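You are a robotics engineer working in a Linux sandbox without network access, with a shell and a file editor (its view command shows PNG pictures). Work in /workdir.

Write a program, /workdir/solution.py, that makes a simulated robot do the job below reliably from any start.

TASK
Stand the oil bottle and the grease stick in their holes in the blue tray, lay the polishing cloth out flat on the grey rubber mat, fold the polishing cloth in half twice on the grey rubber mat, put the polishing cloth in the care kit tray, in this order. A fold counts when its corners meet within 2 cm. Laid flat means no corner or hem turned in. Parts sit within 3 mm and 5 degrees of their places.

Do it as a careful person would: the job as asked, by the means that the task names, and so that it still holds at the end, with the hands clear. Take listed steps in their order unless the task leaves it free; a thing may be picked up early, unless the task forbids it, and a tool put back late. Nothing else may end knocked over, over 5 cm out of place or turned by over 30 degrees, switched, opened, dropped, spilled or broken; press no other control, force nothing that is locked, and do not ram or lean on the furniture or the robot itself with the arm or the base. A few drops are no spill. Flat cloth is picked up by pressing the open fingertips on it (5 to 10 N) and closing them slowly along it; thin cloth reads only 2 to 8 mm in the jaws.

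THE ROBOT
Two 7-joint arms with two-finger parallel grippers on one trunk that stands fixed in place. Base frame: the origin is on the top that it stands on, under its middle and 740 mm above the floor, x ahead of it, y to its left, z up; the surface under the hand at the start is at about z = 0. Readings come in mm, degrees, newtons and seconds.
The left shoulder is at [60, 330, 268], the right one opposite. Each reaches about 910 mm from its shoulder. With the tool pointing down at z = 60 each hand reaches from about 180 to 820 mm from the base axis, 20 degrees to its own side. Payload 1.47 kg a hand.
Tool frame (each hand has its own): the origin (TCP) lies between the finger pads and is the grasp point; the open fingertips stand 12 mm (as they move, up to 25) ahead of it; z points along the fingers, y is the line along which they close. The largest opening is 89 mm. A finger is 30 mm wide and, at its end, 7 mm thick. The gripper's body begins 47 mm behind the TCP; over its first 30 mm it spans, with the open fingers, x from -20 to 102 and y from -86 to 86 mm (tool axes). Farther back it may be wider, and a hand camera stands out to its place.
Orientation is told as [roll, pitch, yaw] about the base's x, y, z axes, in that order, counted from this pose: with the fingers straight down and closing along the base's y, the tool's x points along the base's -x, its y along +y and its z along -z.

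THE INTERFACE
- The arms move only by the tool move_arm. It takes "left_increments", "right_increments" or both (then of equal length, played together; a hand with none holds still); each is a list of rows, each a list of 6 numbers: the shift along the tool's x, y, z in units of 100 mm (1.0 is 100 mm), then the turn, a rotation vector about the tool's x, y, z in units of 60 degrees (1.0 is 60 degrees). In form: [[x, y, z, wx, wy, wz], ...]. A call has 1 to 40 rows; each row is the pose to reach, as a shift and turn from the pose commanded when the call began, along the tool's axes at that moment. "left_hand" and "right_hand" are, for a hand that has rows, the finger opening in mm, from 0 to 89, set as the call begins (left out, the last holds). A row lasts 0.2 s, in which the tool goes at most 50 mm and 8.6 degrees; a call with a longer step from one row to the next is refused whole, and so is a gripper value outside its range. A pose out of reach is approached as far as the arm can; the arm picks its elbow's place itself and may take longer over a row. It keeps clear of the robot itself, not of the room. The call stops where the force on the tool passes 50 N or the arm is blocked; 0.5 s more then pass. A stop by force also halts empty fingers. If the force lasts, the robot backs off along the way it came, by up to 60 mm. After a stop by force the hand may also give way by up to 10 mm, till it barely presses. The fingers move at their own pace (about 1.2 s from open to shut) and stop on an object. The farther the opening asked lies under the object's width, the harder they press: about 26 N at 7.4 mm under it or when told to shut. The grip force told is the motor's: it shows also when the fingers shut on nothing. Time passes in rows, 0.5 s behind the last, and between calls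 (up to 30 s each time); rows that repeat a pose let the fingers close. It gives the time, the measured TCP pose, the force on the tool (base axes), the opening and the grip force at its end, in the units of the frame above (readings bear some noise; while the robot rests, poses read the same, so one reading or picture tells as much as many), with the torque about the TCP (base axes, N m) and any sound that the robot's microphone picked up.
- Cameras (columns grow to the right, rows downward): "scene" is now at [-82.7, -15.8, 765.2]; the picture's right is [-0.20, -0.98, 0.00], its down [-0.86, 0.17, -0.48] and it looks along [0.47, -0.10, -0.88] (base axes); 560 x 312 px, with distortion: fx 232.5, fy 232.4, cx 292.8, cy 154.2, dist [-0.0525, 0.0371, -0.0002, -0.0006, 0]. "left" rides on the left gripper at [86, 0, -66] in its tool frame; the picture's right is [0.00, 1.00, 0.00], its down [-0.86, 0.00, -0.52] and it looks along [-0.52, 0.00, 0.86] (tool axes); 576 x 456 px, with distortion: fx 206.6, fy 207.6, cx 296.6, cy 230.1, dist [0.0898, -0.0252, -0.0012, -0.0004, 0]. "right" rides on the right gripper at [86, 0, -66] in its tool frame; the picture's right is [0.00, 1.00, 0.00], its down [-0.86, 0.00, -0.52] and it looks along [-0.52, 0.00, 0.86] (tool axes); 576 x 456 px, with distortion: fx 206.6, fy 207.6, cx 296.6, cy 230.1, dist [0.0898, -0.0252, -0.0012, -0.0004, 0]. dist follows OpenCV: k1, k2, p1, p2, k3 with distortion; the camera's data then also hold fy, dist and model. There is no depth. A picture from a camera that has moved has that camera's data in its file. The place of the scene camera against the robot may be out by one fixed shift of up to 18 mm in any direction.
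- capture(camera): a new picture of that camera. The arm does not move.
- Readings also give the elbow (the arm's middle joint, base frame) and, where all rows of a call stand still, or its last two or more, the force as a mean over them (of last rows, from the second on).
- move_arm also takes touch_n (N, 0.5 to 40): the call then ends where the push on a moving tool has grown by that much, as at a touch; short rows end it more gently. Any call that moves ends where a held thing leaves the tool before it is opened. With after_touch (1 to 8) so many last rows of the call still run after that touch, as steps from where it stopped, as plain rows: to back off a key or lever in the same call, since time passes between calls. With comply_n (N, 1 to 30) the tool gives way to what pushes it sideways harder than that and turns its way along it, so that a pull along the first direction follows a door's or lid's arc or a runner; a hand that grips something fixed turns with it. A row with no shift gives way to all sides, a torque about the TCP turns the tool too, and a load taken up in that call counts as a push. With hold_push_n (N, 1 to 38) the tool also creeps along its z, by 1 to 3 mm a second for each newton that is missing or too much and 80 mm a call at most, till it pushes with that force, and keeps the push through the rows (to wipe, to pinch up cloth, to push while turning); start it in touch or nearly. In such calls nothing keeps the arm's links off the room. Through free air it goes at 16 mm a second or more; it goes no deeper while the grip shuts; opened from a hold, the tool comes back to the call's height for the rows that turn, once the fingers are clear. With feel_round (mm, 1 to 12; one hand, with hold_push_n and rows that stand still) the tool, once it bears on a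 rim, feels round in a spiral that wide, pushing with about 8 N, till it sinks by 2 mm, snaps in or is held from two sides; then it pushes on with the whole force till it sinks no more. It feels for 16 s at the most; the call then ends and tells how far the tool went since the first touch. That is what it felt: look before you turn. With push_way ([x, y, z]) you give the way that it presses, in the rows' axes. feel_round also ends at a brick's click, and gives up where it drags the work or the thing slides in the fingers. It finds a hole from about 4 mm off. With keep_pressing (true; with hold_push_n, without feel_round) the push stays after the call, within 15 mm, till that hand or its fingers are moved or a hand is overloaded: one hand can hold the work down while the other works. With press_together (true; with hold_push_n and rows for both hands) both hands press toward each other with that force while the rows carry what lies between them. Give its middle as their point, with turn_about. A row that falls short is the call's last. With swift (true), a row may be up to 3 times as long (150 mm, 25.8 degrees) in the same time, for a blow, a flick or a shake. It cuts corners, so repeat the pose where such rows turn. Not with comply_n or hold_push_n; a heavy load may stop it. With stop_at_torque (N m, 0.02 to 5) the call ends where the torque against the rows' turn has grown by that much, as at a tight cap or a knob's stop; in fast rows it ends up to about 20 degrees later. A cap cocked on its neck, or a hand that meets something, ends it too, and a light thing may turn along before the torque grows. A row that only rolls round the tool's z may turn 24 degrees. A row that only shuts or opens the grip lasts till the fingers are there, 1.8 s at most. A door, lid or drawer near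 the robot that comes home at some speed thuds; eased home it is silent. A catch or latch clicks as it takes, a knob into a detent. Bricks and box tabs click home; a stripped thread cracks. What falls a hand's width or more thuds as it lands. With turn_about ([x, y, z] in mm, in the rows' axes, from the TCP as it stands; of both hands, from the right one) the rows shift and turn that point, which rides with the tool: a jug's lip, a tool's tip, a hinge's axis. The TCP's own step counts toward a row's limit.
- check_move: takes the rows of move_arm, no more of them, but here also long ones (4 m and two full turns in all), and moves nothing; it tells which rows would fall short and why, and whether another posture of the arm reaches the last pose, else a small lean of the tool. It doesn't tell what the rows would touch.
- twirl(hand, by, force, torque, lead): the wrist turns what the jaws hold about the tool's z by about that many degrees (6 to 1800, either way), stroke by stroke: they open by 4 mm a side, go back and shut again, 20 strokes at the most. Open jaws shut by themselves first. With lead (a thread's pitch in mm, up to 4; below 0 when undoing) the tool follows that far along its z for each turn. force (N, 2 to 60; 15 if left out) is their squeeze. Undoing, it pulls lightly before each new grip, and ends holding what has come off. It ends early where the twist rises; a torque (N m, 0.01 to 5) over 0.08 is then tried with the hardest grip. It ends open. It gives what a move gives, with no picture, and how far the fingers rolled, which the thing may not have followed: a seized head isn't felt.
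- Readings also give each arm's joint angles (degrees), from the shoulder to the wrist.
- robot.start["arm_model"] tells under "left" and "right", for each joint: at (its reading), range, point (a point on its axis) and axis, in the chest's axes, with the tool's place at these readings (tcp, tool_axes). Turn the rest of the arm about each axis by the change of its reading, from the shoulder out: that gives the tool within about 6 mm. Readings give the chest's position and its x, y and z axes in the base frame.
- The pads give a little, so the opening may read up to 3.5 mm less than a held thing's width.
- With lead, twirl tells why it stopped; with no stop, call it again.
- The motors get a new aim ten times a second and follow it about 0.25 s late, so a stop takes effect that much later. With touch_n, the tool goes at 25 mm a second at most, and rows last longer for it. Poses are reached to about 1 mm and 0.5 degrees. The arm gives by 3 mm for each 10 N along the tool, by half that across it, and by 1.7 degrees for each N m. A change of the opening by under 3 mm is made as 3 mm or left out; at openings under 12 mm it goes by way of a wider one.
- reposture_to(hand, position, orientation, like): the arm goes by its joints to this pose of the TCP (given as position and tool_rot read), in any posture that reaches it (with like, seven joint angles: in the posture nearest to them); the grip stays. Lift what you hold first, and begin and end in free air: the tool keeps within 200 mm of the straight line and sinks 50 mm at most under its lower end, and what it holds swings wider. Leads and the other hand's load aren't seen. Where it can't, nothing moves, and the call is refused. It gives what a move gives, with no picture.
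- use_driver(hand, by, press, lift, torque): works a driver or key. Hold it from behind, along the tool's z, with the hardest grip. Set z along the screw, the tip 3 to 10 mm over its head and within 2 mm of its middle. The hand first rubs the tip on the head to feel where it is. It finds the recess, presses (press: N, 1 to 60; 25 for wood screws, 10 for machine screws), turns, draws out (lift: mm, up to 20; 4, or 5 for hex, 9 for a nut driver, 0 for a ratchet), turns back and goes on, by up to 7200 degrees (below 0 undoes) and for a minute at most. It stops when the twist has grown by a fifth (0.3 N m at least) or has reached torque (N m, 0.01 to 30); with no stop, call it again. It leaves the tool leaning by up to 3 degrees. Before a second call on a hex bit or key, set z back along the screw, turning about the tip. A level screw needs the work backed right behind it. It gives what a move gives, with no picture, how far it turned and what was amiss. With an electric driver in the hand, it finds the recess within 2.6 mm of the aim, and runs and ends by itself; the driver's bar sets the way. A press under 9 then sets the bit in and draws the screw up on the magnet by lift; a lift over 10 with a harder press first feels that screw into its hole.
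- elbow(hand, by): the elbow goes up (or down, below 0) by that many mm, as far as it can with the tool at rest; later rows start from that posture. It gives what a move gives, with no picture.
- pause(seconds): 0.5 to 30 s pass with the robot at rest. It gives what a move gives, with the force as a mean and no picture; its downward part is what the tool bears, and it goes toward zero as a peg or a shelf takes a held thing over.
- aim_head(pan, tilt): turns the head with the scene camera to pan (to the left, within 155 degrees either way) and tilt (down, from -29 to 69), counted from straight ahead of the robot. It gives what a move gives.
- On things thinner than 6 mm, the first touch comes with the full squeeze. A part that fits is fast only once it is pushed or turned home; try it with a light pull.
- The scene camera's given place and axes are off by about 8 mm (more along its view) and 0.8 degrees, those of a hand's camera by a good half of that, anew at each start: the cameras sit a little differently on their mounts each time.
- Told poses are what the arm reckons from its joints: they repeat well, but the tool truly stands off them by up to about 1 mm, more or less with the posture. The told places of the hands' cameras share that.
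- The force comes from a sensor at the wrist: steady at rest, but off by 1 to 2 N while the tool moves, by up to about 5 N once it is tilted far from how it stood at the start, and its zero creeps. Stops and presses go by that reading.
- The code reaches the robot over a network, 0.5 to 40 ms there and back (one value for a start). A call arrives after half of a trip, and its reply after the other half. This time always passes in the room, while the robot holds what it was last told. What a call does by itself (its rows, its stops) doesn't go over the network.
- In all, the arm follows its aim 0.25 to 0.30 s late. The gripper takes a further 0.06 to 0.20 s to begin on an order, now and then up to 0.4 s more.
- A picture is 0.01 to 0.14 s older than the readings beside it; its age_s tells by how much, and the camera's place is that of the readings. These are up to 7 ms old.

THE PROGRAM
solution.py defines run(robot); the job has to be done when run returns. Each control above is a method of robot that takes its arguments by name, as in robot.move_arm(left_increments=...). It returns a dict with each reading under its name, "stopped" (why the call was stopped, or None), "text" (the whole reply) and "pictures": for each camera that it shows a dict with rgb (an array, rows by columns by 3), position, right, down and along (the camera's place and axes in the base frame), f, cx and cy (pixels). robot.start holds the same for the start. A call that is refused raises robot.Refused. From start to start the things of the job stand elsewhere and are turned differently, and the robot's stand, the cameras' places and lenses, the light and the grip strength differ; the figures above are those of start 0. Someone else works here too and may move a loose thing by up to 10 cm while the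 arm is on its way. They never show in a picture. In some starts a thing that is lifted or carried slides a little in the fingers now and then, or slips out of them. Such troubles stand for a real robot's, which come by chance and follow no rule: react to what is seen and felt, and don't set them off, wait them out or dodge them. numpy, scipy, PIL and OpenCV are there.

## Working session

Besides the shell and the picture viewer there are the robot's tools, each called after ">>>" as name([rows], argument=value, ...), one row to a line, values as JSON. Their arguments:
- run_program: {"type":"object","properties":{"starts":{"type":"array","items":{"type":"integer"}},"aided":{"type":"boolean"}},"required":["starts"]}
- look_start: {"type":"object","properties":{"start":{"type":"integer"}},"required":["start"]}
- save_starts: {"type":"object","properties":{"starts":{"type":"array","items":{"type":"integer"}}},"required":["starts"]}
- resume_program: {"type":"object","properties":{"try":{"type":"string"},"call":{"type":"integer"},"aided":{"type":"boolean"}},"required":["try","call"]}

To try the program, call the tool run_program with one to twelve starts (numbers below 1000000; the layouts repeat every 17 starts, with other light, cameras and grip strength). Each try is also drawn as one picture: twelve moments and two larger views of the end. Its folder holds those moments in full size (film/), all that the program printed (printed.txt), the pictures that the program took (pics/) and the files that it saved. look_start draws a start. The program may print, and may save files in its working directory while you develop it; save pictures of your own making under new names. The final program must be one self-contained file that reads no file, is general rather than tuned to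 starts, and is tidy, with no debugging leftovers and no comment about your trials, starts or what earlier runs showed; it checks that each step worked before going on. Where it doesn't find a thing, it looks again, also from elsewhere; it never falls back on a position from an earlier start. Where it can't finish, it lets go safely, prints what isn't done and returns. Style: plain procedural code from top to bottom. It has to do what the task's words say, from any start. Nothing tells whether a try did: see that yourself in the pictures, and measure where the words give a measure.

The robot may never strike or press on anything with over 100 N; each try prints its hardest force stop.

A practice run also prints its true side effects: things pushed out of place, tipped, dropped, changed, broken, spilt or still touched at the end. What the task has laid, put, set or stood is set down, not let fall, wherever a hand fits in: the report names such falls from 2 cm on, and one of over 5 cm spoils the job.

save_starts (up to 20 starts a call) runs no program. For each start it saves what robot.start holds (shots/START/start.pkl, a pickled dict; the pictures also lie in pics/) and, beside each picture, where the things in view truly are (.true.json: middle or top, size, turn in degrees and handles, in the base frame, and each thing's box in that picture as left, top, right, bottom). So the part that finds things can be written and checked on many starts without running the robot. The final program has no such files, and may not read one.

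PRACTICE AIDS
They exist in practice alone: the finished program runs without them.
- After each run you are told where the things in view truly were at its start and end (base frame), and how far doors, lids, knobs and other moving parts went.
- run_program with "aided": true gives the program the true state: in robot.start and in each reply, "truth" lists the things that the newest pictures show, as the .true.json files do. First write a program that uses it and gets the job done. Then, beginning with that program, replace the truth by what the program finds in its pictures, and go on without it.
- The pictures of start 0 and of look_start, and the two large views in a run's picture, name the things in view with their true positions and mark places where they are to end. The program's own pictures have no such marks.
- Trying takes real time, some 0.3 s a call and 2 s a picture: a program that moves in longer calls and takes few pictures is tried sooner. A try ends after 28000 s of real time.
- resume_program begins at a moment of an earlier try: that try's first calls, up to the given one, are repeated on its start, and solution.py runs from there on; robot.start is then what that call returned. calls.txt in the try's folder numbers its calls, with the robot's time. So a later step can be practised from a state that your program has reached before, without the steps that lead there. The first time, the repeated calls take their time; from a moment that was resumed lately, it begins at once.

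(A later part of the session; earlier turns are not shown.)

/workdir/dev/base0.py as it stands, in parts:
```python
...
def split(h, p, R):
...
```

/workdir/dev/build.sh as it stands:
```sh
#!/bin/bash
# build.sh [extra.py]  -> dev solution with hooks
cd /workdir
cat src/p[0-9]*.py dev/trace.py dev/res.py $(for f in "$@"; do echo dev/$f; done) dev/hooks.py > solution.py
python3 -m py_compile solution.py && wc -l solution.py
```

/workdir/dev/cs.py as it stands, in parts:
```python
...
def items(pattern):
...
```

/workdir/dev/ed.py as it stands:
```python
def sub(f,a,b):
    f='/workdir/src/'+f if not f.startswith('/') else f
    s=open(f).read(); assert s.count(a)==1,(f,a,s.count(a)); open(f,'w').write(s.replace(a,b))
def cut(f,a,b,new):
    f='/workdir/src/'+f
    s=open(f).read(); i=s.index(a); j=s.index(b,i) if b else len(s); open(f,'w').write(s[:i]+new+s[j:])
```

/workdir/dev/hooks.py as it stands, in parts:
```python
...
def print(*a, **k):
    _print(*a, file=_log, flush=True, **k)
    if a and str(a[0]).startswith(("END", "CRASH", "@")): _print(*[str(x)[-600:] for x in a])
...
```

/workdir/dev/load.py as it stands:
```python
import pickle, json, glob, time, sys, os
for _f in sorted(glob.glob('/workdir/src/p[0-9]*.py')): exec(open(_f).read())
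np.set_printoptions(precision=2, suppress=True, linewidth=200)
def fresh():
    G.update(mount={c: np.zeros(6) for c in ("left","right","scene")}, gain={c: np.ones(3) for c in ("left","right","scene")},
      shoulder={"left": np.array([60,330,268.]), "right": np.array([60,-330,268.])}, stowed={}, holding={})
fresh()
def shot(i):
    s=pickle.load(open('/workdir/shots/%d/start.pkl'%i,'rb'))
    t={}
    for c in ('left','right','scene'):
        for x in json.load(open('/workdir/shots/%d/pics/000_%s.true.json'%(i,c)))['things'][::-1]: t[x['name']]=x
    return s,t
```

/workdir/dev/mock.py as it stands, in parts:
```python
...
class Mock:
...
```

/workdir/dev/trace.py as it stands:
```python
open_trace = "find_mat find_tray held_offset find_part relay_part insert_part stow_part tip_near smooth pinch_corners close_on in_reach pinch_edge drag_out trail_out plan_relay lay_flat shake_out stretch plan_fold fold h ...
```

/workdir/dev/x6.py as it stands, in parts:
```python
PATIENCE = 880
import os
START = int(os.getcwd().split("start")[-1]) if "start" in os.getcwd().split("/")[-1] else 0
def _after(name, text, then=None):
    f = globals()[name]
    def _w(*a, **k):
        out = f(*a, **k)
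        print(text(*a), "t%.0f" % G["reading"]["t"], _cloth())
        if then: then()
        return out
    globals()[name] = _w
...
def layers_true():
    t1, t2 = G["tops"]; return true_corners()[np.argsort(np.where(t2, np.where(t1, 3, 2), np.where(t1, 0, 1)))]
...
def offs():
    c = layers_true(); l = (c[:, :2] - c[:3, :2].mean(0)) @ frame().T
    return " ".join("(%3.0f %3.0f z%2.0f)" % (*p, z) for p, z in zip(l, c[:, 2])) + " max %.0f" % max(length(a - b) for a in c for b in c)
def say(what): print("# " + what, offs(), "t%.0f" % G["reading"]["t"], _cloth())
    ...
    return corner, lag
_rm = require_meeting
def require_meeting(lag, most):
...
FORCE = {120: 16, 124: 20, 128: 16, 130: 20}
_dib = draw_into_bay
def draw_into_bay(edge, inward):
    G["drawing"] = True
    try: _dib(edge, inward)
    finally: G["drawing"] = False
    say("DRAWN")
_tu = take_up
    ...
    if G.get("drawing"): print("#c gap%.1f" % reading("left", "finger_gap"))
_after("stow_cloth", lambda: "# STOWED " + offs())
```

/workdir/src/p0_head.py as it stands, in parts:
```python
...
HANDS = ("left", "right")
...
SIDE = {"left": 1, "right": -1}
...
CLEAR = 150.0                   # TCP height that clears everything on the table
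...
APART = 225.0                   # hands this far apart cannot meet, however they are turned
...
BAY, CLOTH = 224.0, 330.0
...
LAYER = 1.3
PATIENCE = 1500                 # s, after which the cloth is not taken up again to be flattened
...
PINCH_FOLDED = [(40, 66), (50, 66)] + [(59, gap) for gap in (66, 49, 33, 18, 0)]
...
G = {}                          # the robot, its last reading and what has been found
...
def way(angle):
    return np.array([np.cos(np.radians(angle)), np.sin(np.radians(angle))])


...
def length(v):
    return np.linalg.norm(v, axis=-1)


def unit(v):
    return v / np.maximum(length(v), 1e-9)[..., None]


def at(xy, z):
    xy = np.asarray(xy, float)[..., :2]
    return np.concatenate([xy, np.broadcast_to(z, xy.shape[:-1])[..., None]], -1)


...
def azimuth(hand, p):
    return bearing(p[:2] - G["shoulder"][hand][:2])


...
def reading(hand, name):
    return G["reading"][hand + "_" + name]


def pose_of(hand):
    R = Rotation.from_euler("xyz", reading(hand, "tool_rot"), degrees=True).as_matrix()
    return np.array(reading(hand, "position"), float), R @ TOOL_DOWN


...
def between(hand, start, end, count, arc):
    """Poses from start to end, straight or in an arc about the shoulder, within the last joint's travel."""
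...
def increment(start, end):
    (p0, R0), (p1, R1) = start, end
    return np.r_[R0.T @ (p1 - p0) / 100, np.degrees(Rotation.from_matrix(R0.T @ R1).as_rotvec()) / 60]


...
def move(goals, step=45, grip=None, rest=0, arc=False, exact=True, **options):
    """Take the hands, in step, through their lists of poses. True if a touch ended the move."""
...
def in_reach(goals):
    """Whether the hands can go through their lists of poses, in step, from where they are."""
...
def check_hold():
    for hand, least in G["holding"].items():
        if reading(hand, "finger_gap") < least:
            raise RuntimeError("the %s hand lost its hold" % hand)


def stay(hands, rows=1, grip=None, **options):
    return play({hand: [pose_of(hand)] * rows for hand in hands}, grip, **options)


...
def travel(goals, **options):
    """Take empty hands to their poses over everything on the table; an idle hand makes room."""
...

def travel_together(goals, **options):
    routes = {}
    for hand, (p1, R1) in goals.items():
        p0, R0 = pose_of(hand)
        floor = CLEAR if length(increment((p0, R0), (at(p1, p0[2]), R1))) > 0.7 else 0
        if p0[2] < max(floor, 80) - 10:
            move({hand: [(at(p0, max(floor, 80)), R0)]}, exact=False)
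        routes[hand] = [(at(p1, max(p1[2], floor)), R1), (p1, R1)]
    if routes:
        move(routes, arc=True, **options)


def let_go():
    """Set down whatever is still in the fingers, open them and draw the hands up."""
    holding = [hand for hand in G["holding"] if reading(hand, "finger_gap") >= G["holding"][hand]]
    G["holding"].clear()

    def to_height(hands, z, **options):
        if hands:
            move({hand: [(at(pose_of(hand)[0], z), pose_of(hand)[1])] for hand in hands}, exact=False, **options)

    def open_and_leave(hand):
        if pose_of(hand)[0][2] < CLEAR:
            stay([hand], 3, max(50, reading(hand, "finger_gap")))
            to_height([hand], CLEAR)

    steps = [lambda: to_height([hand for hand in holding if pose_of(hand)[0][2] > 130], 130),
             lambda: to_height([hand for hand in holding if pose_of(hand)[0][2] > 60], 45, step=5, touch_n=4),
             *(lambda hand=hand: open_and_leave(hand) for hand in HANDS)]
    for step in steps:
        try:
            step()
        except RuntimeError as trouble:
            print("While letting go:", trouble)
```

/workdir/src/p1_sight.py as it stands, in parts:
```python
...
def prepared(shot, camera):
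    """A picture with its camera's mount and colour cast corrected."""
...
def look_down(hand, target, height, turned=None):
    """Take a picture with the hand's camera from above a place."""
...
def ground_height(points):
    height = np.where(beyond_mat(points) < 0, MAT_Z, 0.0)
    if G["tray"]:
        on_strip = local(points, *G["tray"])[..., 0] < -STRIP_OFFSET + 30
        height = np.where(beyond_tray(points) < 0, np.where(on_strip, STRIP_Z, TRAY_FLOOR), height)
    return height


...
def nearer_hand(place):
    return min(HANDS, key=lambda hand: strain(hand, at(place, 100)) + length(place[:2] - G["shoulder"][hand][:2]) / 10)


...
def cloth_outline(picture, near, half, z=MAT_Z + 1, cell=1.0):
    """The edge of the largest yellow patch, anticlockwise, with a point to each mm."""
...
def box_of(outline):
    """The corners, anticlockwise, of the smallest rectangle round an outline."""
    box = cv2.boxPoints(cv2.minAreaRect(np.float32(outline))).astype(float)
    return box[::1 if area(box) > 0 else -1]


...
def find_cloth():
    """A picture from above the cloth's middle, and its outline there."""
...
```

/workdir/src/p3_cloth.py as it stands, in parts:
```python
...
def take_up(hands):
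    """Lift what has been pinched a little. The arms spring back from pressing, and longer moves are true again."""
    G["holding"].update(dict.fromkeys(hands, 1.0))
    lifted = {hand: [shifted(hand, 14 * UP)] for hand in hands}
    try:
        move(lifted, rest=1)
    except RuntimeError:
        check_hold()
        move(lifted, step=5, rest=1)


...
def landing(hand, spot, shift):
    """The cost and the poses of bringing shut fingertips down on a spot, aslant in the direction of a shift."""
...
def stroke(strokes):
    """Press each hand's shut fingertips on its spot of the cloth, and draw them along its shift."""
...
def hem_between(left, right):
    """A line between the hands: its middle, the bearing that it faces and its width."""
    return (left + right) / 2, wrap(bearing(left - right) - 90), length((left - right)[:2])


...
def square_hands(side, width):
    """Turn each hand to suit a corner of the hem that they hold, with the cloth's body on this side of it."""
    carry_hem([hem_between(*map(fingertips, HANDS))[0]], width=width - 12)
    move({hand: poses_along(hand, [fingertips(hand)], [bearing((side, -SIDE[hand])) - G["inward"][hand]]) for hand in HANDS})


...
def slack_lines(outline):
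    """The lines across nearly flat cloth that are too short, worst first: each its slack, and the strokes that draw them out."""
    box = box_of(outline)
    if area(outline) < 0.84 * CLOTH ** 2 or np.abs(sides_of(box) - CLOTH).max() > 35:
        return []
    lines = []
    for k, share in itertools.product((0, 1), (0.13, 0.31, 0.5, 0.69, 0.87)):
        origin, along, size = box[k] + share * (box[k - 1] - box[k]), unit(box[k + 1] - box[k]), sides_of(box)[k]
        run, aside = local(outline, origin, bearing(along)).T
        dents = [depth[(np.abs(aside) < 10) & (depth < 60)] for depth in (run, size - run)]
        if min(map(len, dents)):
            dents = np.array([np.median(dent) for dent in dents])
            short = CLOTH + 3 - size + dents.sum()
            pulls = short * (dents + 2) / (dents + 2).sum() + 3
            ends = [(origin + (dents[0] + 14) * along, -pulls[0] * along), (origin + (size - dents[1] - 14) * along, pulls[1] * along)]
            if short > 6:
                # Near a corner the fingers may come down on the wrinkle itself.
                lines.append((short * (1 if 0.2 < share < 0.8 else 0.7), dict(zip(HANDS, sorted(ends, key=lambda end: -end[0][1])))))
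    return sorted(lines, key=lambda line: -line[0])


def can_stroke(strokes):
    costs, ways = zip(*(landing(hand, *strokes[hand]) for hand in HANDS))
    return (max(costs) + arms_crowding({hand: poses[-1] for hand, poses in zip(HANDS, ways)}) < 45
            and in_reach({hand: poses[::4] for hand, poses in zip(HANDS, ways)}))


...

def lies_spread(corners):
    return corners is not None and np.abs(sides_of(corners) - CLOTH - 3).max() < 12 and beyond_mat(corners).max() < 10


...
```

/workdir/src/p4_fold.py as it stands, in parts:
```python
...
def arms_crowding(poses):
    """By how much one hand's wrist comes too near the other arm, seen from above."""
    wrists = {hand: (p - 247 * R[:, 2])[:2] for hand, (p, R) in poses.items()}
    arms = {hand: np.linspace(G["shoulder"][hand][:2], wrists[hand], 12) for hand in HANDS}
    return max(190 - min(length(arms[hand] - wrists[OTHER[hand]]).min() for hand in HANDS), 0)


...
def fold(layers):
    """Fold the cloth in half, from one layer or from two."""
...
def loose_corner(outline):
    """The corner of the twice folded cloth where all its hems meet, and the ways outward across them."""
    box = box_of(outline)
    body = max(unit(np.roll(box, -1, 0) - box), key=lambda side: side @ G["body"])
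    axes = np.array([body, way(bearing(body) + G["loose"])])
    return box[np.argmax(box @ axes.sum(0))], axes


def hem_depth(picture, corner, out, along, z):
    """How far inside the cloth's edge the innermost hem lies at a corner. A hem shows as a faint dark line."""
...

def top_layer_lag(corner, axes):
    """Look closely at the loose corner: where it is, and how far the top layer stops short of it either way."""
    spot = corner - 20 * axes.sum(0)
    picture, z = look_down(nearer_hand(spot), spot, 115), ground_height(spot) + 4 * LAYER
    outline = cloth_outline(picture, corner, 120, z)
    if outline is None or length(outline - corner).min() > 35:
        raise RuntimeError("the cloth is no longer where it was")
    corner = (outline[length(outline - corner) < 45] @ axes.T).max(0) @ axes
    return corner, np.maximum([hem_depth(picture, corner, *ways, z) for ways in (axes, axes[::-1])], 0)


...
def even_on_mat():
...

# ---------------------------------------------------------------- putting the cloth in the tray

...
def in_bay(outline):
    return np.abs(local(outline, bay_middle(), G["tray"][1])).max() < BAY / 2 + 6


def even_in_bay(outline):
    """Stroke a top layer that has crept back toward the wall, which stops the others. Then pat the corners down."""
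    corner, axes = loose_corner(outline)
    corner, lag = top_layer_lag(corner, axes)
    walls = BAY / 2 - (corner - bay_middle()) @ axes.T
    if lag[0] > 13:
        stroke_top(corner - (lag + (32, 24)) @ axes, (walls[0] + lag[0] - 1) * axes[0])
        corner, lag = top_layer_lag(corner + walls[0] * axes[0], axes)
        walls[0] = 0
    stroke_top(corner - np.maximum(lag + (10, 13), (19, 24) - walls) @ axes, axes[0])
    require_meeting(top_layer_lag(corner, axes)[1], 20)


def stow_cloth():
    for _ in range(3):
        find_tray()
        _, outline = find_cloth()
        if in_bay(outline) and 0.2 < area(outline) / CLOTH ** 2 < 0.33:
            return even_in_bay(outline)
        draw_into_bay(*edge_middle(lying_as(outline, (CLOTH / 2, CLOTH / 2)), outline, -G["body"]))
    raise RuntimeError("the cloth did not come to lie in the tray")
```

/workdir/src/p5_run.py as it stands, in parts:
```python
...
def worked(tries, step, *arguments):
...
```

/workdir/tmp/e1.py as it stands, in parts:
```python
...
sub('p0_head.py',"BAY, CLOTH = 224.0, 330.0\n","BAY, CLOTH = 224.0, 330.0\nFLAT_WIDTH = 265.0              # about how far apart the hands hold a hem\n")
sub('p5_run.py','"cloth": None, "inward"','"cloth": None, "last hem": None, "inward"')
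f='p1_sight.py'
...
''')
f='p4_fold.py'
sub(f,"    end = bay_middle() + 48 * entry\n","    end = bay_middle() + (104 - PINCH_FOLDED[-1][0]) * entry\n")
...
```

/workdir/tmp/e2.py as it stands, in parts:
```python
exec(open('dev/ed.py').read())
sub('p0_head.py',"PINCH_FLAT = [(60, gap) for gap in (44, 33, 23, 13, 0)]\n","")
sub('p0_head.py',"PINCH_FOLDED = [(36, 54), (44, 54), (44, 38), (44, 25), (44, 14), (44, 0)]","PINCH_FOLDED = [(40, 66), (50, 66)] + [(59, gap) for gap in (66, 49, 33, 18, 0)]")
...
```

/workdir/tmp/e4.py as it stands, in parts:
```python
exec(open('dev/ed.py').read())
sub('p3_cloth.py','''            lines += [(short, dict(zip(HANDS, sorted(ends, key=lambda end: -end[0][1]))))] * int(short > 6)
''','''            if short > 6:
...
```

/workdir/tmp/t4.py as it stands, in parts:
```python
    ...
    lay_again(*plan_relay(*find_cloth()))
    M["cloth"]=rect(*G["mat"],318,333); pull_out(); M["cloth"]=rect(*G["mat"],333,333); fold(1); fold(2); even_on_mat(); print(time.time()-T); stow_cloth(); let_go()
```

```bash
cd /workdir; cat > dev/w1.py <<'EOF'
exec(open('/workdir/dev/load.py').read())
import re
np.set_printoptions(precision=0)
rows=[]
for folder in sorted(glob.glob('/workdir/runs/08[78]_start*')):
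    L=open(folder+'/log.txt').read().split('\n')
    order=None
    for i,l in enumerate(L):
        if l.startswith('# FOLD2'):
            o=np.array(re.findall(r'\( *(-?\d+) +(-?\d+) z *(\d+)\)',l),float); c=np.array(eval(re.search(r'C (\[\[.*?\]\])',l).group(1)),float)
            dm=lambda p: length(p[:,None]-p[None])
            order=list(min(itertools.permutations(range(4)),key=lambda k:np.abs(dm(c[list(k)])-dm(o)).sum()+np.abs(c[list(k),2]-o[:,2]).sum()))
        if l.startswith('# FLAT') or l.startswith('# TOP'): order=None
        m=re.match(r'  PIC (v\d+_\w_look_at_cloth\S+)',l)
        if m and order:
            d=pickle.load(open(folder+'/'+m.group(1)+'.pkl','rb')); G.update(d['G']); pic=prepared(d['pic'],d['cam'])
            t=[x for x in d['truth'] or [] if x['name']=='polishing cloth']
            if not t: continue
            c=np.array(t[0]['own_corners'])[order]
            out=cloth_outline(pic,t[0]['centre'][:2],200,8)
            box=box_of(out); k=length(box-c[:,:2].mean(0)).argmin()
            ax=unit(np.array([box[k]-box[k-1],box[k]-box[(k+1)%4]]))
            if abs(ax[1]@G['body'])>abs(ax[0]@G['body']): ax=ax[::-1]
            p=out@ax.T; q=c[:,:2]@ax.T; top=q.max(0)
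            x0=np.median(p[(p[:,0]<top[0]-120)&(abs(p[:,1]-top[1]+30)<15),0]); y0=np.median(p[(p[:,1]<top[1]-120)&(abs(p[:,0]-top[0]+30)<15),1])
            print(folder[-12:],m.group(1)[:6],'bay' if in_bay(out) else 'mat','x',q[:,0]-x0,'sum14 %.0f sum23 %.0f'%(q[0,0]+q[3,0]-2*x0,q[1,0]+q[2,0]-2*x0),'  y',q[:,1]-y0,'sum12 %.0f sum34 %.0f'%(q[0,1]+q[1,1]-2*y0,q[2,1]+q[3,1]-2*y0),'max %.0f'%max(length(a-b) for a in c for b in c))
EOF
python3 dev/w1.py
```

```text
087_start100 v044_l mat x [159. 164. 168. 161.] sum14 319 sum23 331   y [162. 162. 163. 161.] sum12 324 sum34 324 max 10
087_start100 v054_l bay x [164. 165. 165. 155.] sum14 319 sum23 330   y [167. 166. 163. 172.] sum12 334 sum34 335 max 13
087_start101 v045_l mat x [166. 167. 173. 165.] sum14 330 sum23 339   y [158. 168. 167. 155.] sum12 325 sum34 321 max 15
087_start101 v055_l bay x [153. 165. 171. 169.] sum14 322 sum23 337   y [161. 163. 165. 161.] sum12 325 sum34 326 max 19
087_start104 v055_l mat x [164. 170. 170. 168.] sum14 333 sum23 341   y [162. 157. 163. 156.] sum12 319 sum34 319 max 8
087_start104 v065_l bay x [164. 164. 163. 164.] sum14 328 sum23 327   y [165. 161. 165. 161.] sum12 326 sum34 326 max 6
087_start107 v080_l mat x [159. 169. 170. 152.] sum14 311 sum23 340   y [159. 157. 172. 167.] sum12 315 sum34 339 max 20
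087_start107 v090_l bay x [149. 162. 176. 172.] sum14 322 sum23 339   y [151. 149. 169. 164.] sum12 299 sum34 333 max 33
087_start110 v067_r mat x [156. 165. 163. 156.] sum14 313 sum23 328   y [166. 166. 174. 164.] sum12 333 sum34 339 max 13
087_start110 v077_l bay x [163. 181. 179. 164.] sum14 327 sum23 360   y [166. 164. 171. 170.] sum12 330 sum34 341 max 19
087_start111 v044_r mat x [162. 173. 175. 170.] sum14 332 sum23 348   y [168. 169. 163. 167.] sum12 337 sum34 330 max 14
087_start111 v054_l bay x [162. 171. 173. 174.] sum14 335 sum23 344   y [165. 167. 165. 165.] sum12 332 sum34 330 max 13
088_start120 v059_l mat x [167. 179. 181. 163.] sum14 330 sum23 360   y [162. 161. 169. 163.] sum12 324 sum34 333 max 19
088_start120 v063_r mat x [164. 176. 178. 157.] sum14 320 sum23 353   y [166. 165. 173. 174.] sum12 331 sum34 347 max 24
088_start120 v066_l bay x [162. 173. 155. 142.] sum14 305 sum23 329   y [166. 164. 179. 175.] sum12 331 sum34 354 max 35
088_start121 v042_l mat x [165. 174. 176. 165.] sum14 330 sum23 350   y [164. 166. 172. 155.] sum12 329 sum34 326 max 20
088_start121 v046_r mat x [163. 172. 173. 159.] sum14 321 sum23 344   y [162. 164. 173. 167.] sum12 325 sum34 339 max 16
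088_start121 v049_l bay x [164. 169. 169. 158.] sum14 322 sum23 339   y [165. 165. 171. 164.] sum12 330 sum34 335 max 13
088_start123 v049_r mat x [154. 164. 171. 160.] sum14 313 sum23 336   y [179. 172. 163. 160.] sum12 351 sum34 323 max 24
088_start123 v053_r mat x [156. 168. 171. 157.] sum14 313 sum23 339   y [169. 163. 156. 163.] sum12 332 sum34 318 max 20
088_start123 v056_l bay x [162. 168. 175. 155.] sum14 318 sum23 343   y [175. 170. 163. 163.] sum12 344 sum34 327 max 21
088_start124 v046_l mat x [167. 174. 176. 165.] sum14 331 sum23 349   y [159. 165. 166. 159.] sum12 324 sum34 325 max 13
088_start124 v050_r mat x [165. 172. 174. 161.] sum14 326 sum23 345   y [158. 164. 165. 164.] sum12 321 sum34 328 max 13
088_start124 v053_l bay x [163. 170. 171. 150.] sum14 313 sum23 341   y [164. 166. 167. 165.] sum12 330 sum34 332 max 21
088_start125 v056_r mat x [163. 173. 174. 168.] sum14 331 sum23 347   y [169. 169. 164. 168.] sum12 338 sum34 332 max 16
088_start125 v059_r mat x [167. 177. 178. 172.] sum14 338 sum23 354   y [168. 169. 164. 167.] sum12 337 sum34 331 max 16
088_start125 v062_l bay x [162. 169. 168. 154.] sum14 317 sum23 336   y [168. 168. 162. 168.] sum12 336 sum34 330 max 17
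088_start126 v078_r mat x [161. 173. 180. 162.] sum14 323 sum23 353   y [169. 165. 165. 167.] sum12 333 sum34 331 max 19
088_start126 v081_r mat x [165. 177. 184. 166.] sum14 331 sum23 361   y [169. 165. 165. 167.] sum12 334 sum34 332 max 19
088_start126 v084_l bay x [163. 174. 178. 157.] sum14 320 sum23 352   y [170. 165. 166. 167.] sum12 335 sum34 333 max 21
088_start127 v046_r mat x [163. 172. 173. 165.] sum14 327 sum23 345   y [164. 170. 173. 160.] sum12 334 sum34 333 max 16
088_start127 v050_r mat x [166. 175. 173. 163.] sum14 328 sum23 347   y [163. 167. 178. 172.] sum12 331 sum34 351 max 17
088_start127 v053_l bay x [168. 174. 173. 154.] sum14 322 sum23 347   y [163. 165. 175. 175.] sum12 328 sum34 349 max 23
088_start128 v056_l mat x [157. 172. 172. 170.] sum14 327 sum23 343   y [170. 172. 166. 149.] sum12 342 sum34 315 max 26
088_start128 v059_l mat x [155. 167. 165. 166.] sum14 321 sum23 333   y [153. 164. 164. 151.] sum12 317 sum34 315 max 16
088_start128 v089_l mat x [163. 171. 173. 168.] sum14 331 sum23 344   y [168. 172. 166. 168.] sum12 339 sum34 333 max 13
088_start128 v093_r mat x [165. 173. 175. 167.] sum14 331 sum23 347   y [164. 168. 165. 168.] sum12 331 sum34 332 max 11
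088_start128 v096_l bay x [157. 170. 172. 171.] sum14 328 sum23 342   y [164. 166. 163. 166.] sum12 330 sum34 329 max 16
088_start129 v071_r mat x [161. 168. 168. 168.] sum14 330 sum23 337   y [166. 165. 164. 163.] sum12 330 sum34 326 max 15
088_start129 v074_r mat x [163. 170. 170. 170.] sum14 334 sum23 341   y [166. 165. 164. 163.] sum12 330 sum34 326 max 15
088_start129 v077_l bay x [161. 166. 166. 154.] sum14 315 sum23 332   y [165. 165. 163. 169.] sum12 330 sum34 332 max 17
088_start130 v052_l mat x [177. 167. 163. 146.] sum14 323 sum23 331   y [117. 157. 173. 169.] sum12 275 sum34 342 max 60
088_start130 v054_l mat x [177. 168. 164. 147.] sum14 324 sum23 332   y [118. 157. 173. 169.] sum12 275 sum34 343 max 60
088_start130 v080_l mat x [163. 176. 178. 168.] sum14 331 sum23 353   y [167. 164. 164. 164.] sum12 331 sum34 328 max 15
088_start130 v083_r mat x [164. 176. 178. 168.] sum14 331 sum23 353   y [171. 167. 167. 168.] sum12 338 sum34 335 max 15
088_start130 v086_l bay x [161. 172. 173. 156.] sum14 317 sum23 345   y [168. 165. 164. 166.] sum12 333 sum34 330 max 18
088_start131 v061_r mat x [162. 168. 172. 163.] sum14 325 sum23 340   y [152. 170. 156. 158.] sum12 323 sum34 314 max 19
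088_start131 v065_r mat x [164. 171. 174. 163.] sum14 327 sum23 344   y [154. 171. 160. 167.] sum12 325 sum34 327 max 19
088_start131 v068_l bay x [164. 178. 161. 153.] sum14 317 sum23 339   y [150. 167. 157. 162.] sum12 317 sum34 319 max 26
```

```bash
cd /workdir; grep -h "passed its limit" runs/08[4678]_start*/log.txt -H | grep -v "^runs/088_start122" | grep "move_arm<" | sed 's/(the readings are from after the stop)//; s/the force on the tool passed its limit//; s/; the commanded.*//' | cut -c1-250; echo; grep -h "^Trouble\|^While\|^Giving" runs/08[678]_start*/log.txt | cut -c1-70 | sort | uniq -c | sort -rn | head -30
```

```text
runs/084_start1/log.txt:  615.0 move_arm<take_up | l [386.5  71.9  33.2] [  1 -20 -60] F[0 0 4] g2.7/28 | r [451.5 -42.6  31.6] [  1  -8 119] F[-1  1  1] g4.8/4 stopped in row 1 (left hand):  at 50 N (the readings C [[510,152,20],[261,18,6],[246,13,4
runs/084_start15/log.txt:  783.1 move_arm<take_up | l [388.3  75.   33.5] [  0 -20 -61] F[0 0 2] g3.6/8 | r [450.3 -42.7  31.4] [  1  -8 118] F[-2  1  2] g1.9/28 stopped in row 1 (left hand):  at 50 N (the readings C [[248,13,8],[509,150,5],[509,155,
runs/087_start107/log.txt:  612.3 move_arm<close_on | l [416.5 166.3  29.4] [  -1    0 -177] F[0 0 2] g3.2/6 | r [246.7 -22.3  29.5] [ 0  0 93] F[1 0 2] g0.0/0 stopped in row 2 (right hand):  at 50 N (the reading C [[643,28,4],[423,185,4],[211,-23,4]
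runs/087_start109/log.txt:  536.8 move_arm<close_on | l [332.  166.6  26.2] [  4   0 151] F[0 1 0] g1.9/28 stopped in row 2 (left hand):  at 50 N (the readings C [[270,-182,36],[348,78,7],[331,166,2],[432,-109,15]] top 56 open 0.57
runs/088_start121/log.txt:  169.2 move_arm<close_on | l [ 256.7 -130.    27.8] [ -2   0 128] F[0 2 3] g24.6/1 stopped in row 2 (left hand):  at 50 N (the readings C [[71,-188,1],[102,-72,1],[255,-109,5],[271,-215,1]] top 70 open 0.31
runs/088_start121/log.txt:  170.5 move_arm<close_on | l [ 254.9 -132.5   28.2] [ -1   0 128] F[0 0 2] g14.4/2 stopped in row 2 (left hand):  at 50 N (the readings C [[71,-188,1],[102,-72,1],[256,-110,4],[271,-215,1]] top 69 open 0.30
runs/088_start125/log.txt:  328.3 move_arm<press_on | l [279.5   1.7  28.9] [ 0  0 49] F[-1  1  2] g0.0/18 | r [ 493.1 -188.    30.6] [   0    0 -131] F[-1  0  2] g0.0/18 stopped in row 5 (left hand):  at 50 N (the readings C [[711,9,4],[487,-198,4],

     14 Trouble: the left hand lost its hold
     12 Trouble: the right hand lost its hold
      8 Trouble: the arm was stopped: stopped in row 15 (left hand): the force
      7 Trouble: the arm was stopped: stopped in row 15 (right hand): the forc
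      5 Trouble: the cloth is no longer where it was
      4 Trouble: the grease stick is no longer where it was
      4 Trouble: the grease stick has slid in the fingers
      3 Trouble: the oil bottle has slid in the fingers
      3 Trouble: the arm was stopped: stopped in row 16 (right hand): the forc
      2 Trouble: the fingertips met nothing to press on
      1 While letting go: a move kept being stopped
      1 Trouble: the oil bottle did not come to stand
      1 Trouble: the left hand fell short of its aim
      1 Trouble: the fingers touched something beside the grease stick
      1 Trouble: the cloth's corners are 99 mm apart
      1 Trouble: the cloth's corners are 20 mm apart
      1 Trouble: the arm was stopped: stopped in row 3 (left hand): the force 
      1 Trouble: no two neighbouring corners were found
```

```bash
cd /workdir; cp -r src old/src_088; cat dev/ed.py; cat > tmp/e3.py <<'EOF'
exec(open('dev/ed.py').read())
# two hands take turns where their arcs would meet
cut('p0_head.py','def travel_together(goals, **options):','def let_go():','''def in_turns(goals):
    """The groups in which hands go on their arcs to their goals: together, unless they would meet."""
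    if len(goals) < 2:
        return [list(goals)] if goals else []
    left, right = (np.array([p[:2] for p, _ in between(hand, pose_of(hand), goals[hand], 16, True)]) for hand in HANDS)
    choices = [(length(left - right).min() + 10, [HANDS]),
               (min(length(left - right[0]).min(), length(left[-1] - right).min()), [["left"], ["right"]]),
               (min(length(right - left[0]).min(), length(right[-1] - left).min()), [["right"], ["left"]])]
    return max(choices, key=lambda choice: min(choice[0], APART + 20))[1]


def travel_together(goals, **options):
    routes = {}
    for hand, (p1, R1) in goals.items():
        p0, R0 = pose_of(hand)
        floor = CLEAR if length(increment((p0, R0), (at(p1, p0[2]), R1))) > 0.7 else 0
        if p0[2] < max(floor, 80) - 10:
            move({hand: [(at(p0, max(floor, 80)), R0)]}, exact=False)
        routes[hand] = [(at(p1, max(p1[2], floor)), R1), (p1, R1)]
    for hands in in_turns(goals):
        move({hand: routes[hand] for hand in hands}, arc=True, **options)


''')
cut('p0_head.py','    def to_height(hands, z, **options):','    for step in steps:','''    def to_height(hands, z, inward=0, **options):
        if hands:
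            shift = inward * (G["mat"][0] - np.mean([pose_of(hand)[0][:2] for hand in hands], 0)) if inward else 0
            move({hand: [(at(pose_of(hand)[0][:2] + shift, z), pose_of(hand)[1])] for hand in hands}, exact=False, **options)

    def open_and_leave(hand):
        if pose_of(hand)[0][2] < CLEAR:
            stay([hand], 3, max(50, reading(hand, "finger_gap")))
            to_height([hand], CLEAR)

    steps = [lambda: to_height([hand for hand in holding if pose_of(hand)[0][2] > 130], 130, inward=0.6),
             lambda: to_height([hand for hand in holding if pose_of(hand)[0][2] > 60], 45, step=5, touch_n=4),
             *(lambda hand=hand: open_and_leave(hand) for hand in HANDS)]
''')
sub('p3_cloth.py','width=width - 12)','width=width - 30)')
sub('p3_cloth.py','''    check_hold()
    return hem_between(*map(fingertips, HANDS))[2] - 8''','''    move({hand: [pose_of(hand)] for hand in HANDS}, rest=1)
    return hem_between(*map(fingertips, HANDS))[2] - 8''')
# strokes: either hand may take either end
sub('p3_cloth.py','''                lines.append((short * (1 if 0.2 < share < 0.8 else 0.7), dict(zip(HANDS, sorted(ends, key=lambda end: -end[0][1])))))''',
'''                lines.append((short * (1 if 0.2 < share < 0.8 else 0.7), ends))''')
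cut('p3_cloth.py','def can_stroke(strokes):','def lies_spread(','''def share_out(ends):
    """Which hand makes which of two strokes, or None if they cannot be made."""
    plans = []
    for strokes in (dict(zip(HANDS, ends)), dict(zip(HANDS, ends[::-1]))):
        costs, ways = zip(*(landing(hand, *strokes[hand]) for hand in HANDS))
        crossing = sum(SIDE[hand] * -azimuth(hand, strokes[hand][0]) for hand in HANDS) / 20
        plans.append((max(costs) + crossing + arms_crowding({hand: poses[-1] for hand, poses in zip(HANDS, ways)}), strokes, ways))
    cost, strokes, ways = min(plans, key=lambda plan: plan[0])
    return strokes if cost < 48 and in_reach({hand: poses[::4] for hand, poses in zip(HANDS, ways)}) else None


def pull_out():
    """Draw the slack out of the cloth for as long as that helps. Gives the last picture and outline."""
    before = np.inf
    while True:
        picture, outline = find_cloth()
        lines = slack_lines(outline)
        slack = sum(short for short, _ in lines)
        strokes = slack < before - 4 and next(filter(None, (share_out(ends) for _, ends in lines)), None)
        if not strokes:
            return picture, outline
        worked(1, stroke, strokes)
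        before = slack


''')
cut('p4_fold.py','def top_layer_lag(corner, axes):','# ---------------------------------------------------------------- putting the cloth','''def close_look(corner, inward):
    """A picture from just above a corner of the folded cloth, the outline about that corner, and its height."""
    spot = corner + 20 * inward
    picture, z = look_down(nearer_hand(spot), spot, 115), ground_height(spot) + 4 * LAYER
    outline = cloth_outline(picture, corner, 120, z)
    if outline is None or length(outline - corner).min() > 35:
        raise RuntimeError("the cloth is no longer where it was")
    return picture, outline[length(outline - corner) < 50], z


def top_layer_lag(corner, axes):
    """Look closely at the loose corner: where it is, and how far the top layer stops short of it either way."""
    picture, outline, z = close_look(corner, -axes.sum(0))
    corner = (outline @ axes.T).max(0) @ axes
    return corner, np.maximum([hem_depth(picture, corner, *ways, z) for ways in (axes, axes[::-1])], 0)


def bottom_layer_lag(corner, axes):
    """How far the hidden bottom layer stops short of the loose corner: it reaches half the cloth's length from each fold."""
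    lags = []
    for out, along in (axes, axes[::-1]):
        depth, aside = ((corner - close_look(corner - CLOTH / 2 * out, out / 2 - along)[1]) @ np.c_[out, along]).T
        lags.append(np.median(depth[(aside > 12) & (depth > depth.max() - 12)]) - (CLOTH / 2 - 3))
    return np.maximum(lags, 0)


def require_meeting(lag, most):
    """Have the cloth folded anew if its corners are too far apart, and there is time."""
    if length(lag) > most and G["reading"]["t"] < PATIENCE - 300:
        G["folds"] = None
        raise RuntimeError("the cloth's corners are %.0f mm apart" % length(lag))
    if length(lag) > 20:
        print("Not done: the cloth's corners are %.0f mm apart" % length(lag))


def even_out():
    """Stroke the top layer of the twice folded cloth out to the other corners, and see that they meet."""
    corner, axes = loose_corner(find_cloth()[1])
    corner, lag = top_layer_lag(corner, axes)
    require_meeting(bottom_layer_lag(corner, axes), 19)
    shift = np.clip(lag + (2, -2), 0, 24) @ axes
    if length(shift) > 5:
        spot = corner - (lag + 45) @ axes
        stroke({min(HANDS, key=lambda hand: landing(hand, spot, shift)[0]): (spot, shift)})
        corner, lag = top_layer_lag(corner, axes)
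    require_meeting(lag, 16)


''')
cut('p4_fold.py','def even_in_bay(outline):','def stow_cloth():','')
sub('p4_fold.py','return even_in_bay(outline)','return require_meeting(top_layer_lag(*loose_corner(outline))[1], 20)')
sub('p5_run.py','even_on_mat()','even_out()')
EOF
python3 tmp/e3.py; cat tmp/t4.py | head -40; cat dev/hooks.py
```

```text
def sub(f,a,b):
    f='/workdir/src/'+f if not f.startswith('/') else f
    s=open(f).read(); assert s.count(a)==1,(f,a,s.count(a)); open(f,'w').write(s.replace(a,b))
def cut(f,a,b,new):
    f='/workdir/src/'+f
    s=open(f).read(); i=s.index(a); j=s.index(b,i) if b else len(s); open(f,'w').write(s[:i]+new+s[j:])
exec(open('/workdir/dev/mock.py').read())
for f in 'ABC':
    Mock(f); G['folds']=None; G['cloth']=None; M.update(cloth=rect(np.array([200,-150]),10,220,200),taut=[350,350]+[280]*20); M['verbose']=False
    T=time.time()
    flatten(); print(corners_of(find_cloth()[1]), time.time()-T)
    lay_again(*plan_relay(*find_cloth()))
    M["cloth"]=rect(*G["mat"],318,333); pull_out(); M["cloth"]=rect(*G["mat"],333,333); fold(1); fold(2); even_on_mat(); print(time.time()-T); stow_cloth(); let_go()

# ================= dev hooks (not part of the final program) =================
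import pickle, time, inspect, sys, traceback
np.set_printoptions(precision=1, suppress=True, linewidth=220, legacy="1.25")
_print, _log = print, open("log.txt", "w")
def print(*a, **k):
    _print(*a, file=_log, flush=True, **k)
    if a and str(a[0]).startswith(("END", "CRASH", "@")): _print(*[str(x)[-600:] for x in a])
D = {"n": 0, "T": time.time(), "truth": {}}
_SKIP = {"play", "move", "stay", "_w", "_move_arm", "_capture", "capture", "travel_together", "press_and_slide", "work_pressed", "<module>", "run", "<lambda>", "<genexpr>", "<listcomp>"}
def _who(k=3):
    f, out = sys._getframe(1), []
    while f and len(out) < k:
        if f.f_code.co_name not in _SKIP and f.f_globals is globals(): out.append(f.f_code.co_name)
        f = f.f_back
    return out
def _note(r):
    for t in r.get("truth") or []: D["truth"][t["name"] + ("" if "centre" in t or t["name"] != "care kit tray" else " bay")] = t
def _cloth():
    t = D["truth"].get("polishing cloth")
    return "" if not t else "C %s top %d open %.2f" % (str(np.array(t["own_corners"]).astype(int).tolist()).replace(" ", ""), t["top_z"], t["lies_open"])
def _parts():
    return " ".join("%s %s t%s" % (n[0], np.array(D["truth"][n]["centre"]).astype(int), D["truth"][n].get("tilt")) for n in ("rail oil bottle", "grease stick") if n in D["truth"])
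def _fmt(v):
    if isinstance(v, dict): return "{" + ", ".join("%s: %s" % (k, _fmt(x)) for k, x in v.items()) + "}" if "rgb" not in v and "outline" not in v else "<>"
    if isinstance(v, (list, tuple)): return "(" + ", ".join(_fmt(x) for x in v[:10]) + ")"
    if isinstance(v, np.ndarray): return str(v) if v.size <= 8 else "<%s>" % (v.shape,)
    if isinstance(v, (float, np.floating)): return "%.2f" % v
    return str(v)
class _Robot:
    def __init__(s, r): s.r = r; s.start = r.start; s.Refused = r.Refused; _note(r.start)
    def __getattr__(s, k): return getattr(s.r, k)
    def move_arm(s, **kw):
        r = s.r.move_arm(**kw); _note(r)
        line = "  %.1f %s" % (r["t"], "<".join(_who(2)))
        for h in HANDS:
            if h + "_increments" in kw:
                line += " | %s %s %s F%s g%.1f/%.0f" % (h[0], np.array(r[h + "_position"]), np.array(r[h + "_tool_rot"]).round().astype(int), np.array(r[h + "_contact_force"]).round().astype(int), r[h + "_finger_gap"], r[h + "_grasp_force"])
        who = _who(9)
        print(line, (r["stopped"] or "")[:90], _parts() if any("part" in w for w in who) else _cloth() if "travel" not in who else "")
        if "short" in r["text"] or "could not" in r["text"]: print("     TEXT", [l for l in r["text"].split("\n") if "short" in l or "could not" in l], r["left_joint angles"], r["right_joint angles"])
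        return r
    def capture(s, camera):
        r = s.r.capture(camera=camera); _note(r); D["n"] += 1
        name = "v%03d_%s_%s" % (D["n"], camera[0], "-".join(w for w in _who(4) if w not in ("look_down", "search_pictures"))[:30])
        keep = {k: v for k, v in G.items() if k not in ("robot", "reading", "tray picture")}
        if "survey" in keep: keep["survey"] = {k: v.astype(np.uint8) if k == "rgb" else v for k, v in keep["survey"].items() if k == "rgb" or np.size(v) < 100}
        pickle.dump(dict(pic=r["pictures"][camera], cam=camera, truth=r.get("truth"), all=dict(D["truth"]), G=keep, reading={k: v for k, v in G["reading"].items() if k not in ("pictures", "arm_model")}), open(name + ".pkl", "wb"))
        print("  PIC", name)
        return r
def _trace(*names):
    for name in names:
        if name not in globals(): continue
        def make(f, name):
            def _w(*a, **k):
                T = time.process_time()
                try: out = f(*a, **k)
                except RuntimeError as e:
                    print("!!", name, "raised", e); raise
                print(">>", name, _fmt(a), "->", _fmt(out), "(cpu %.1f, real %.0f)" % (time.process_time() - T, time.time() - D["T"]))
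                return out
            return _w
        globals()[name] = make(globals()[name], name)
_run = run
def run(robot):
    try: _run(_Robot(robot))
    except SystemError: print("@ out of time")
    except Exception: print("CRASH", traceback.format_exc())
    print("END", _cloth(), _parts(), "real %.0f" % (time.time() - D["T"]))
_trace(*open_trace)
```

```bash
cd /workdir; python3 - <<'EOF'
s=open('dev/x6.py').read()
i=s.index('_rm = require_meeting'); j=s.index('_dib = draw_into_bay')
s=s[:i]+'''_bl = bottom_layer_lag
def bottom_layer_lag(corner, axes):
    lag = _bl(corner, axes); l = layers_true()[:, :2] @ axes.T
    print("#c BOT%s~%s" % (str(lag.round().astype(int).tolist()).replace(" ", ""), str((l.max(0) - l[:3].min(0)).round().astype(int).tolist()).replace(" ", "")))
    return lag
def require_meeting(lag, most):
    if length(lag) > most: print("#c REJECT%d" % most)
    if most == 20: say("STOWED")
    if length(lag) > 30 and G["reading"]["t"] < 750 or most == 20 and G["reading"]["t"] < 760:
        G["folds"] = None
        raise RuntimeError("redo")
'''+s[j:]
s=s.replace('''_after("stow_cloth", lambda: "# STOWED " + offs())''','')
s=s.replace('''    G["drawing"] = True
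''','''    G["drawing"] = True
    G["draws"] = G.get("draws", START) + 1
    PINCH_FOLDED[:] = [(34, 62), (45, 62), (56, 62), (56, 46), (56, 32), (56, 18), (56, 0)] if G["draws"] % 2 else [(40, 66), (50, 66)] + [(59, gap) for gap in (66, 49, 33, 18, 0)]
''').replace('say("DRAWN")','say("DRAWN %d" % PINCH_FOLDED[-1][0])').replace('PATIENCE = 880','PATIENCE = 850')
s+='''
_it = in_turns
def in_turns(goals):
    out = _it(goals)
    if len(out) > 1: print("#c turns")
    return out
'''
open('dev/x7.py','w').write(s)
EOF
sed -i 's/even_on_mat/even_out/' tmp/t4.py tmp/t5.py; cat tmp/t5.py; cat dev/mock.py | head -70; python3 tmp/t4.py 2>&1 | tail -20
```

```text
exec(open('/workdir/dev/mock.py').read())
D={"truth":{}}
def _cloth(): return ""
def true_corners(): return np.array(D["truth"]["polishing cloth"]["own_corners"], float)
def settruth(c,mid): D["truth"]["polishing cloth"]={"own_corners":at(np.array(c),np.array([4,6,9,16.])),"centre":at(mid,5),"lies_open":1}; D["truth"]["care kit tray"]={"centre":[0,0,0]}
exec(open('/workdir/dev/'+sys.argv[1]).read())
def hem_depth(*a): return M['lag'].pop(0) if M['lag'] else 2
for k,f in enumerate('AB'):
    Mock(f); START=k; G['folds']=None; G['cloth']=None; M.update(cloth=rect(*G['mat'],322,333),taut=[280]*20,lag=[3,9,3,3,15,2]); M['verbose']=False
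    settruth(M['cloth'],G['mat'][0]); G['reading']['t']=0
    see_to_cloth(); G['folds']=None; G['dice']; shake_out(*find_cloth()); let_go()
# offline smoke test: kinematic robot, flat-shaded pictures, scripted cloth polygon in M["cloth"]
exec(open('/workdir/dev/load.py').read())
M = {"verbose": False}
class Mock:
    class Refused(Exception): pass
    def __init__(s, folder):
        s.start = shot(0)[0]; begin(s); G['robot'] = s; G['holding'] = {}
        mat, tray = {'A': ((491, 4, 45), (745, 245, -45)), 'B': ((421, 4, 45), (675, 245, -45)), 'C': ((295, 200, 90), (304, 550, 0))}[folder]
        G.update({'mat': (np.array(mat[:2], float), mat[2]), 'tray': (np.array(tray[:2], float), tray[2]), 'hole end': {'oil bottle': -1, 'grease stick': 1}})
        G['survey'] = prepared(shot({'A': 0, 'B': 1, 'C': 3}[folder])[0]['pictures']['scene'], 'scene')
        G['mount'] = {c: np.zeros(6) for c in G['mount']}; G['gain'] = {c: np.ones(3) for c in G['gain']}
        G['stowed'] = {n: hole_of(n) for n in PARTS}; s.r = dict(s.start, stopped=None); s.rays = {}
    def move_arm(s, **k):
        r = dict(s.r, stopped=None); G['reading'] = s.r
        for h in HANDS:
            rows = k.get(h + '_increments')
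            if not rows: continue
            rows = np.array(rows); assert len(rows) <= 40
            p, R = pose_of(h)
            ps = [(p, R)] + [(p + R @ x[:3] * 100, R @ turn(x[3:] * 60)) for x in rows]
            st = np.array([increment(a, b) for a, b in zip(ps, ps[1:])])
            assert length(st[:, :3]).max() < 0.5 and length(st[:, 3:]).max() * 60 < 8.6, st
            if 'touch_n' in k: ps = ps[:-1]; r['stopped'] = 'touch'
            if 'touch_n' in k and len(k.get('right_increments', [])) and len(k.get('left_increments', [])):
                ps = [(at((p[0], SIDE[h] * M['taut'].pop(0) / 2), p[2]), R)]
            p, R = ps[-1]
            if 'hold_push_n' in k: p = at(p, 28)
            over = max(overreach(h, *x) for x in ps)
            r[h + '_position'] = p; r[h + '_tool_rot'] = Rotation.from_matrix(R @ TOOL_DOWN).as_euler('xyz', degrees=True)
            r[h + '_joint angles'] = [0] * 6 + [wrist_turn(h, p, r[h + '_tool_rot'][2]) - 180]
            if h + '_hand' in k: r[h + '_finger_gap'] = max(k[h + '_hand'], M.get('gap', 4.5))
            if M['verbose'] or over > 5: print(sys._getframe(3).f_code.co_name, h[0], p.round(), r[h + '_tool_rot'].round(), 'J7 %.0f' % r[h + '_joint angles'][6], 'OVER %.0f' % over if over > 5 else '')
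        s.r = r
        return r
    def capture(s, camera):
        pic = dict(s.start['pictures'][camera])
        if camera != 'scene':
            p, R = pose_of(camera)
            pic.update(position=p + R @ [86, 0, -66], right=R[:, 1], down=R @ [-.857, 0, -.515], along=R @ [-.515, 0, .857])
        H, W = pic['rgb'].shape[:2]
        if camera not in s.rays:
            uv = np.stack(np.meshgrid(np.arange(W), np.arange(H)), -1).reshape(-1, 1, 2).astype(float)
            xy = cv2.undistortPoints(uv, np.array([[pic['f'], 0, pic['cx']], [0, pic['fy'], pic['cy']], [0, 0, 1]]), np.array(pic['dist'])).reshape(H, W, 2)
            s.rays[camera] = at(xy, 1)
        ray = s.rays[camera] @ np.array([pic['right'], pic['down'], pic['along']])
        hit = np.array(pic['position'])[:2] + ray[..., :2] * ((4 - pic['position'][2]) / np.minimum(ray[..., 2:], -1e-3))
        rgb = np.zeros((H, W, 3), np.uint8) + np.uint8([35, 85, 70])
        rgb[beyond_mat(hit) < 0] = (130, 135, 140); rgb[beyond_tray(hit) < 0] = (20, 70, 150)
        poly = np.array(M['cloth'], float); poly = poly[::1 if area(poly) > 0 else -1]
        inside = np.all([(hit - a) @ ((b - a)[::-1] * (-1, 1)) > 0 for a, b in zip(poly, np.roll(poly, -1, 0))], 0)
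        rgb[inside] = (190, 160, 40)
        return {'pictures': {camera: dict(pic, rgb=rgb)}}
def after(name, f):
    g = globals()[name]
    def w(*a, **k):
        out = g(*a, **k); f(out, *a); return out
    globals()[name] = w
def rect(middle, angle, a, b): return [middle + i * a / 2 * way(angle) + j * b / 2 * way(angle + 90) for i, j in ((1, 1), (-1, 1), (-1, -1), (1, -1))]
def _drag(out, hand):
    p = fingertips(hand)[:2]; e = unit(out - p); n = e[::-1] * (-1, 1)
    M['cloth'] = [p, p + 280 * e + 70 * n, p + 370 * e, p + 280 * e - 70 * n]
def _trail(out, w):
    l, r = (fingertips(h)[:2] for h in HANDS); M['cloth'] = [l, r, r + 290 * out[1] + 150 * unit(l - r)]
after('drag_out', _drag); after('trail_out', _trail)
after('lay_flat', lambda *a: M.update(cloth=rect(*G['mat'], 330, 330)))

def press_on(hands): G["unloaded"] = {hand: load_of(hand) for hand in hands}
def in_reach(goals): return True
def hem_ahead(*a): return 0
def find_tray(): pass
[[ 258.34    3.98]
 [ 491.02 -228.84]
 [ 723.73    3.97]
 [ 490.94  236.74]] 2.791409492492676
25.560861349105835
[[ 188.26    4.03]
 [ 420.95 -228.78]
 [ 653.77    4.04]
 [ 421.06  236.74]] 3.110858201980591
lay_down r [558. -64. 150.] [ 0.  0. 87.] J7 121 OVER 6
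27.261877059936523
[[130.41 364.58]
 [130.53  35.52]
 [459.55  35.3 ]
 [459.47 364.49]] 3.22676682472229
27.89612364768982
```

```bash
cd /workdir; cat > tmp/t6.py <<'EOF'
exec(open('/workdir/dev/mock.py').read())
for f,ends in (('C',[(np.array([170,100.]),np.array([-10,0.])),(np.array([450,110.]),np.array([10,0.]))]),('C',[(np.array([170,200.]),np.array([-10,0.])),(np.array([450,200.]),np.array([10,0.]))]),
  ('C',[(np.array([300,50.]),np.array([0,-10.])),(np.array([300,350.]),np.array([0,10.]))]),
  ('A',[(np.array([385,-102.]),np.array([-7,-7.])),(np.array([597,110.]),np.array([7,7.]))]),('A',[(np.array([385,110.]),np.array([-7,7.])),(np.array([597,-102.]),np.array([7,-7.]))])):
    Mock(f); travel({}); s=share_out(ends); print(f,s)
    if s: print(in_turns({h:landing(h,*s[h])[1][0] for h in s}))
EOF
python3 tmp/t6.py; sed -i 's/lag=\[3,9,3,3,15,2\]/lag=[3,9,3,3,15,2]/; s/see_to_cloth(); G/G["reading"]["t"]=0; worked(1, see_to_cloth); G/' tmp/t5.py; python3 tmp/t5.py x7.py 2>&1 | cut -c1-150 | tail -32; dev/build.sh x7.py
```

```text
C {'left': (array([170., 100.]), array([-10.,   0.])), 'right': (array([450., 110.]), array([10.,  0.]))}
[('left', 'right')]
C None
C {'left': (array([300., 350.]), array([ 0., 10.])), 'right': (array([300.,  50.]), array([  0., -10.]))}
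[('left', 'right')]
A {'left': (array([597., 110.]), array([7., 7.])), 'right': (array([ 385., -102.]), array([-7., -7.]))}
[('left', 'right')]
A {'left': (array([385., 110.]), array([-7.,  7.])), 'right': (array([ 597., -102.]), array([ 7., -7.]))}
[('left', 'right')]
#c gap4.5
# DRAWN 56 (-107 222 z 4) (-107 -111 z16) (215 -111 z 9) (215 222 z 6) max 463 t0 
#c LAG[15,2]~[0,0]
# STOWED (-107 222 z 4) (-107 -111 z16) (215 -111 z 9) (215 222 z 6) max 463 t0 
Trouble: redo
# TOP PINCHED t0 
# shaken t0 
#c <12,12,12,8,8>
#c turns
#c P9/9=1.00
#c <12,12,12,8,8>
# FLAT? [333. 321. 333. 321.] mat -18 t0 
#c 1 f2(2,z6)
#c 2 f2(2,z9)
#c 3 f2(2,z16)
#c 0 f2(2,z4)
# FLAT sides [322. 333. 322. 333.] z [ 4.  6.  9. 16.] t0 
# FOLD1 T-B (322 out  86) zB 9 zT 6 | T-B (322 out -86) zB16 zT 4 t0 
move r [558. -64. 150.] [ 0.  0. 87.] J7 121 OVER 6
# FOLD2 r42 ( 81 233 z 4) (-154  -3 z16) ( 73 -230 z 9) (309   5 z 6) max 463 t0 
#c LAG[3,9]~[0,228]
#c BOT[2,3]~[463,463]
# STROKED [[-5.0, 7.0]] ( 81 233 z 4) (-154  -3 z16) ( 73 -230 z 9) (309   5 z 6) max 463 t0 
#c LAG[3,3]~[0,228]
# pinched g4.5 ( 81 233 z 4) (-154  -3 z16) ( 73 -230 z 9) (309   5 z 6) max 463 t0 
#c gap4.5
# DRAWN 59 (-107 222 z 4) (-107 -111 z16) (215 -111 z 9) (215 222 z 6) max 463 t0 
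#c LAG[15,2]~[0,0]
# STOWED (-107 222 z 4) (-107 -111 z16) (215 -111 z 9) (215 222 z 6) max 463 t0 
Trouble: redo
# TOP PINCHED t0 
# shaken t0 
2155 solution.py
```

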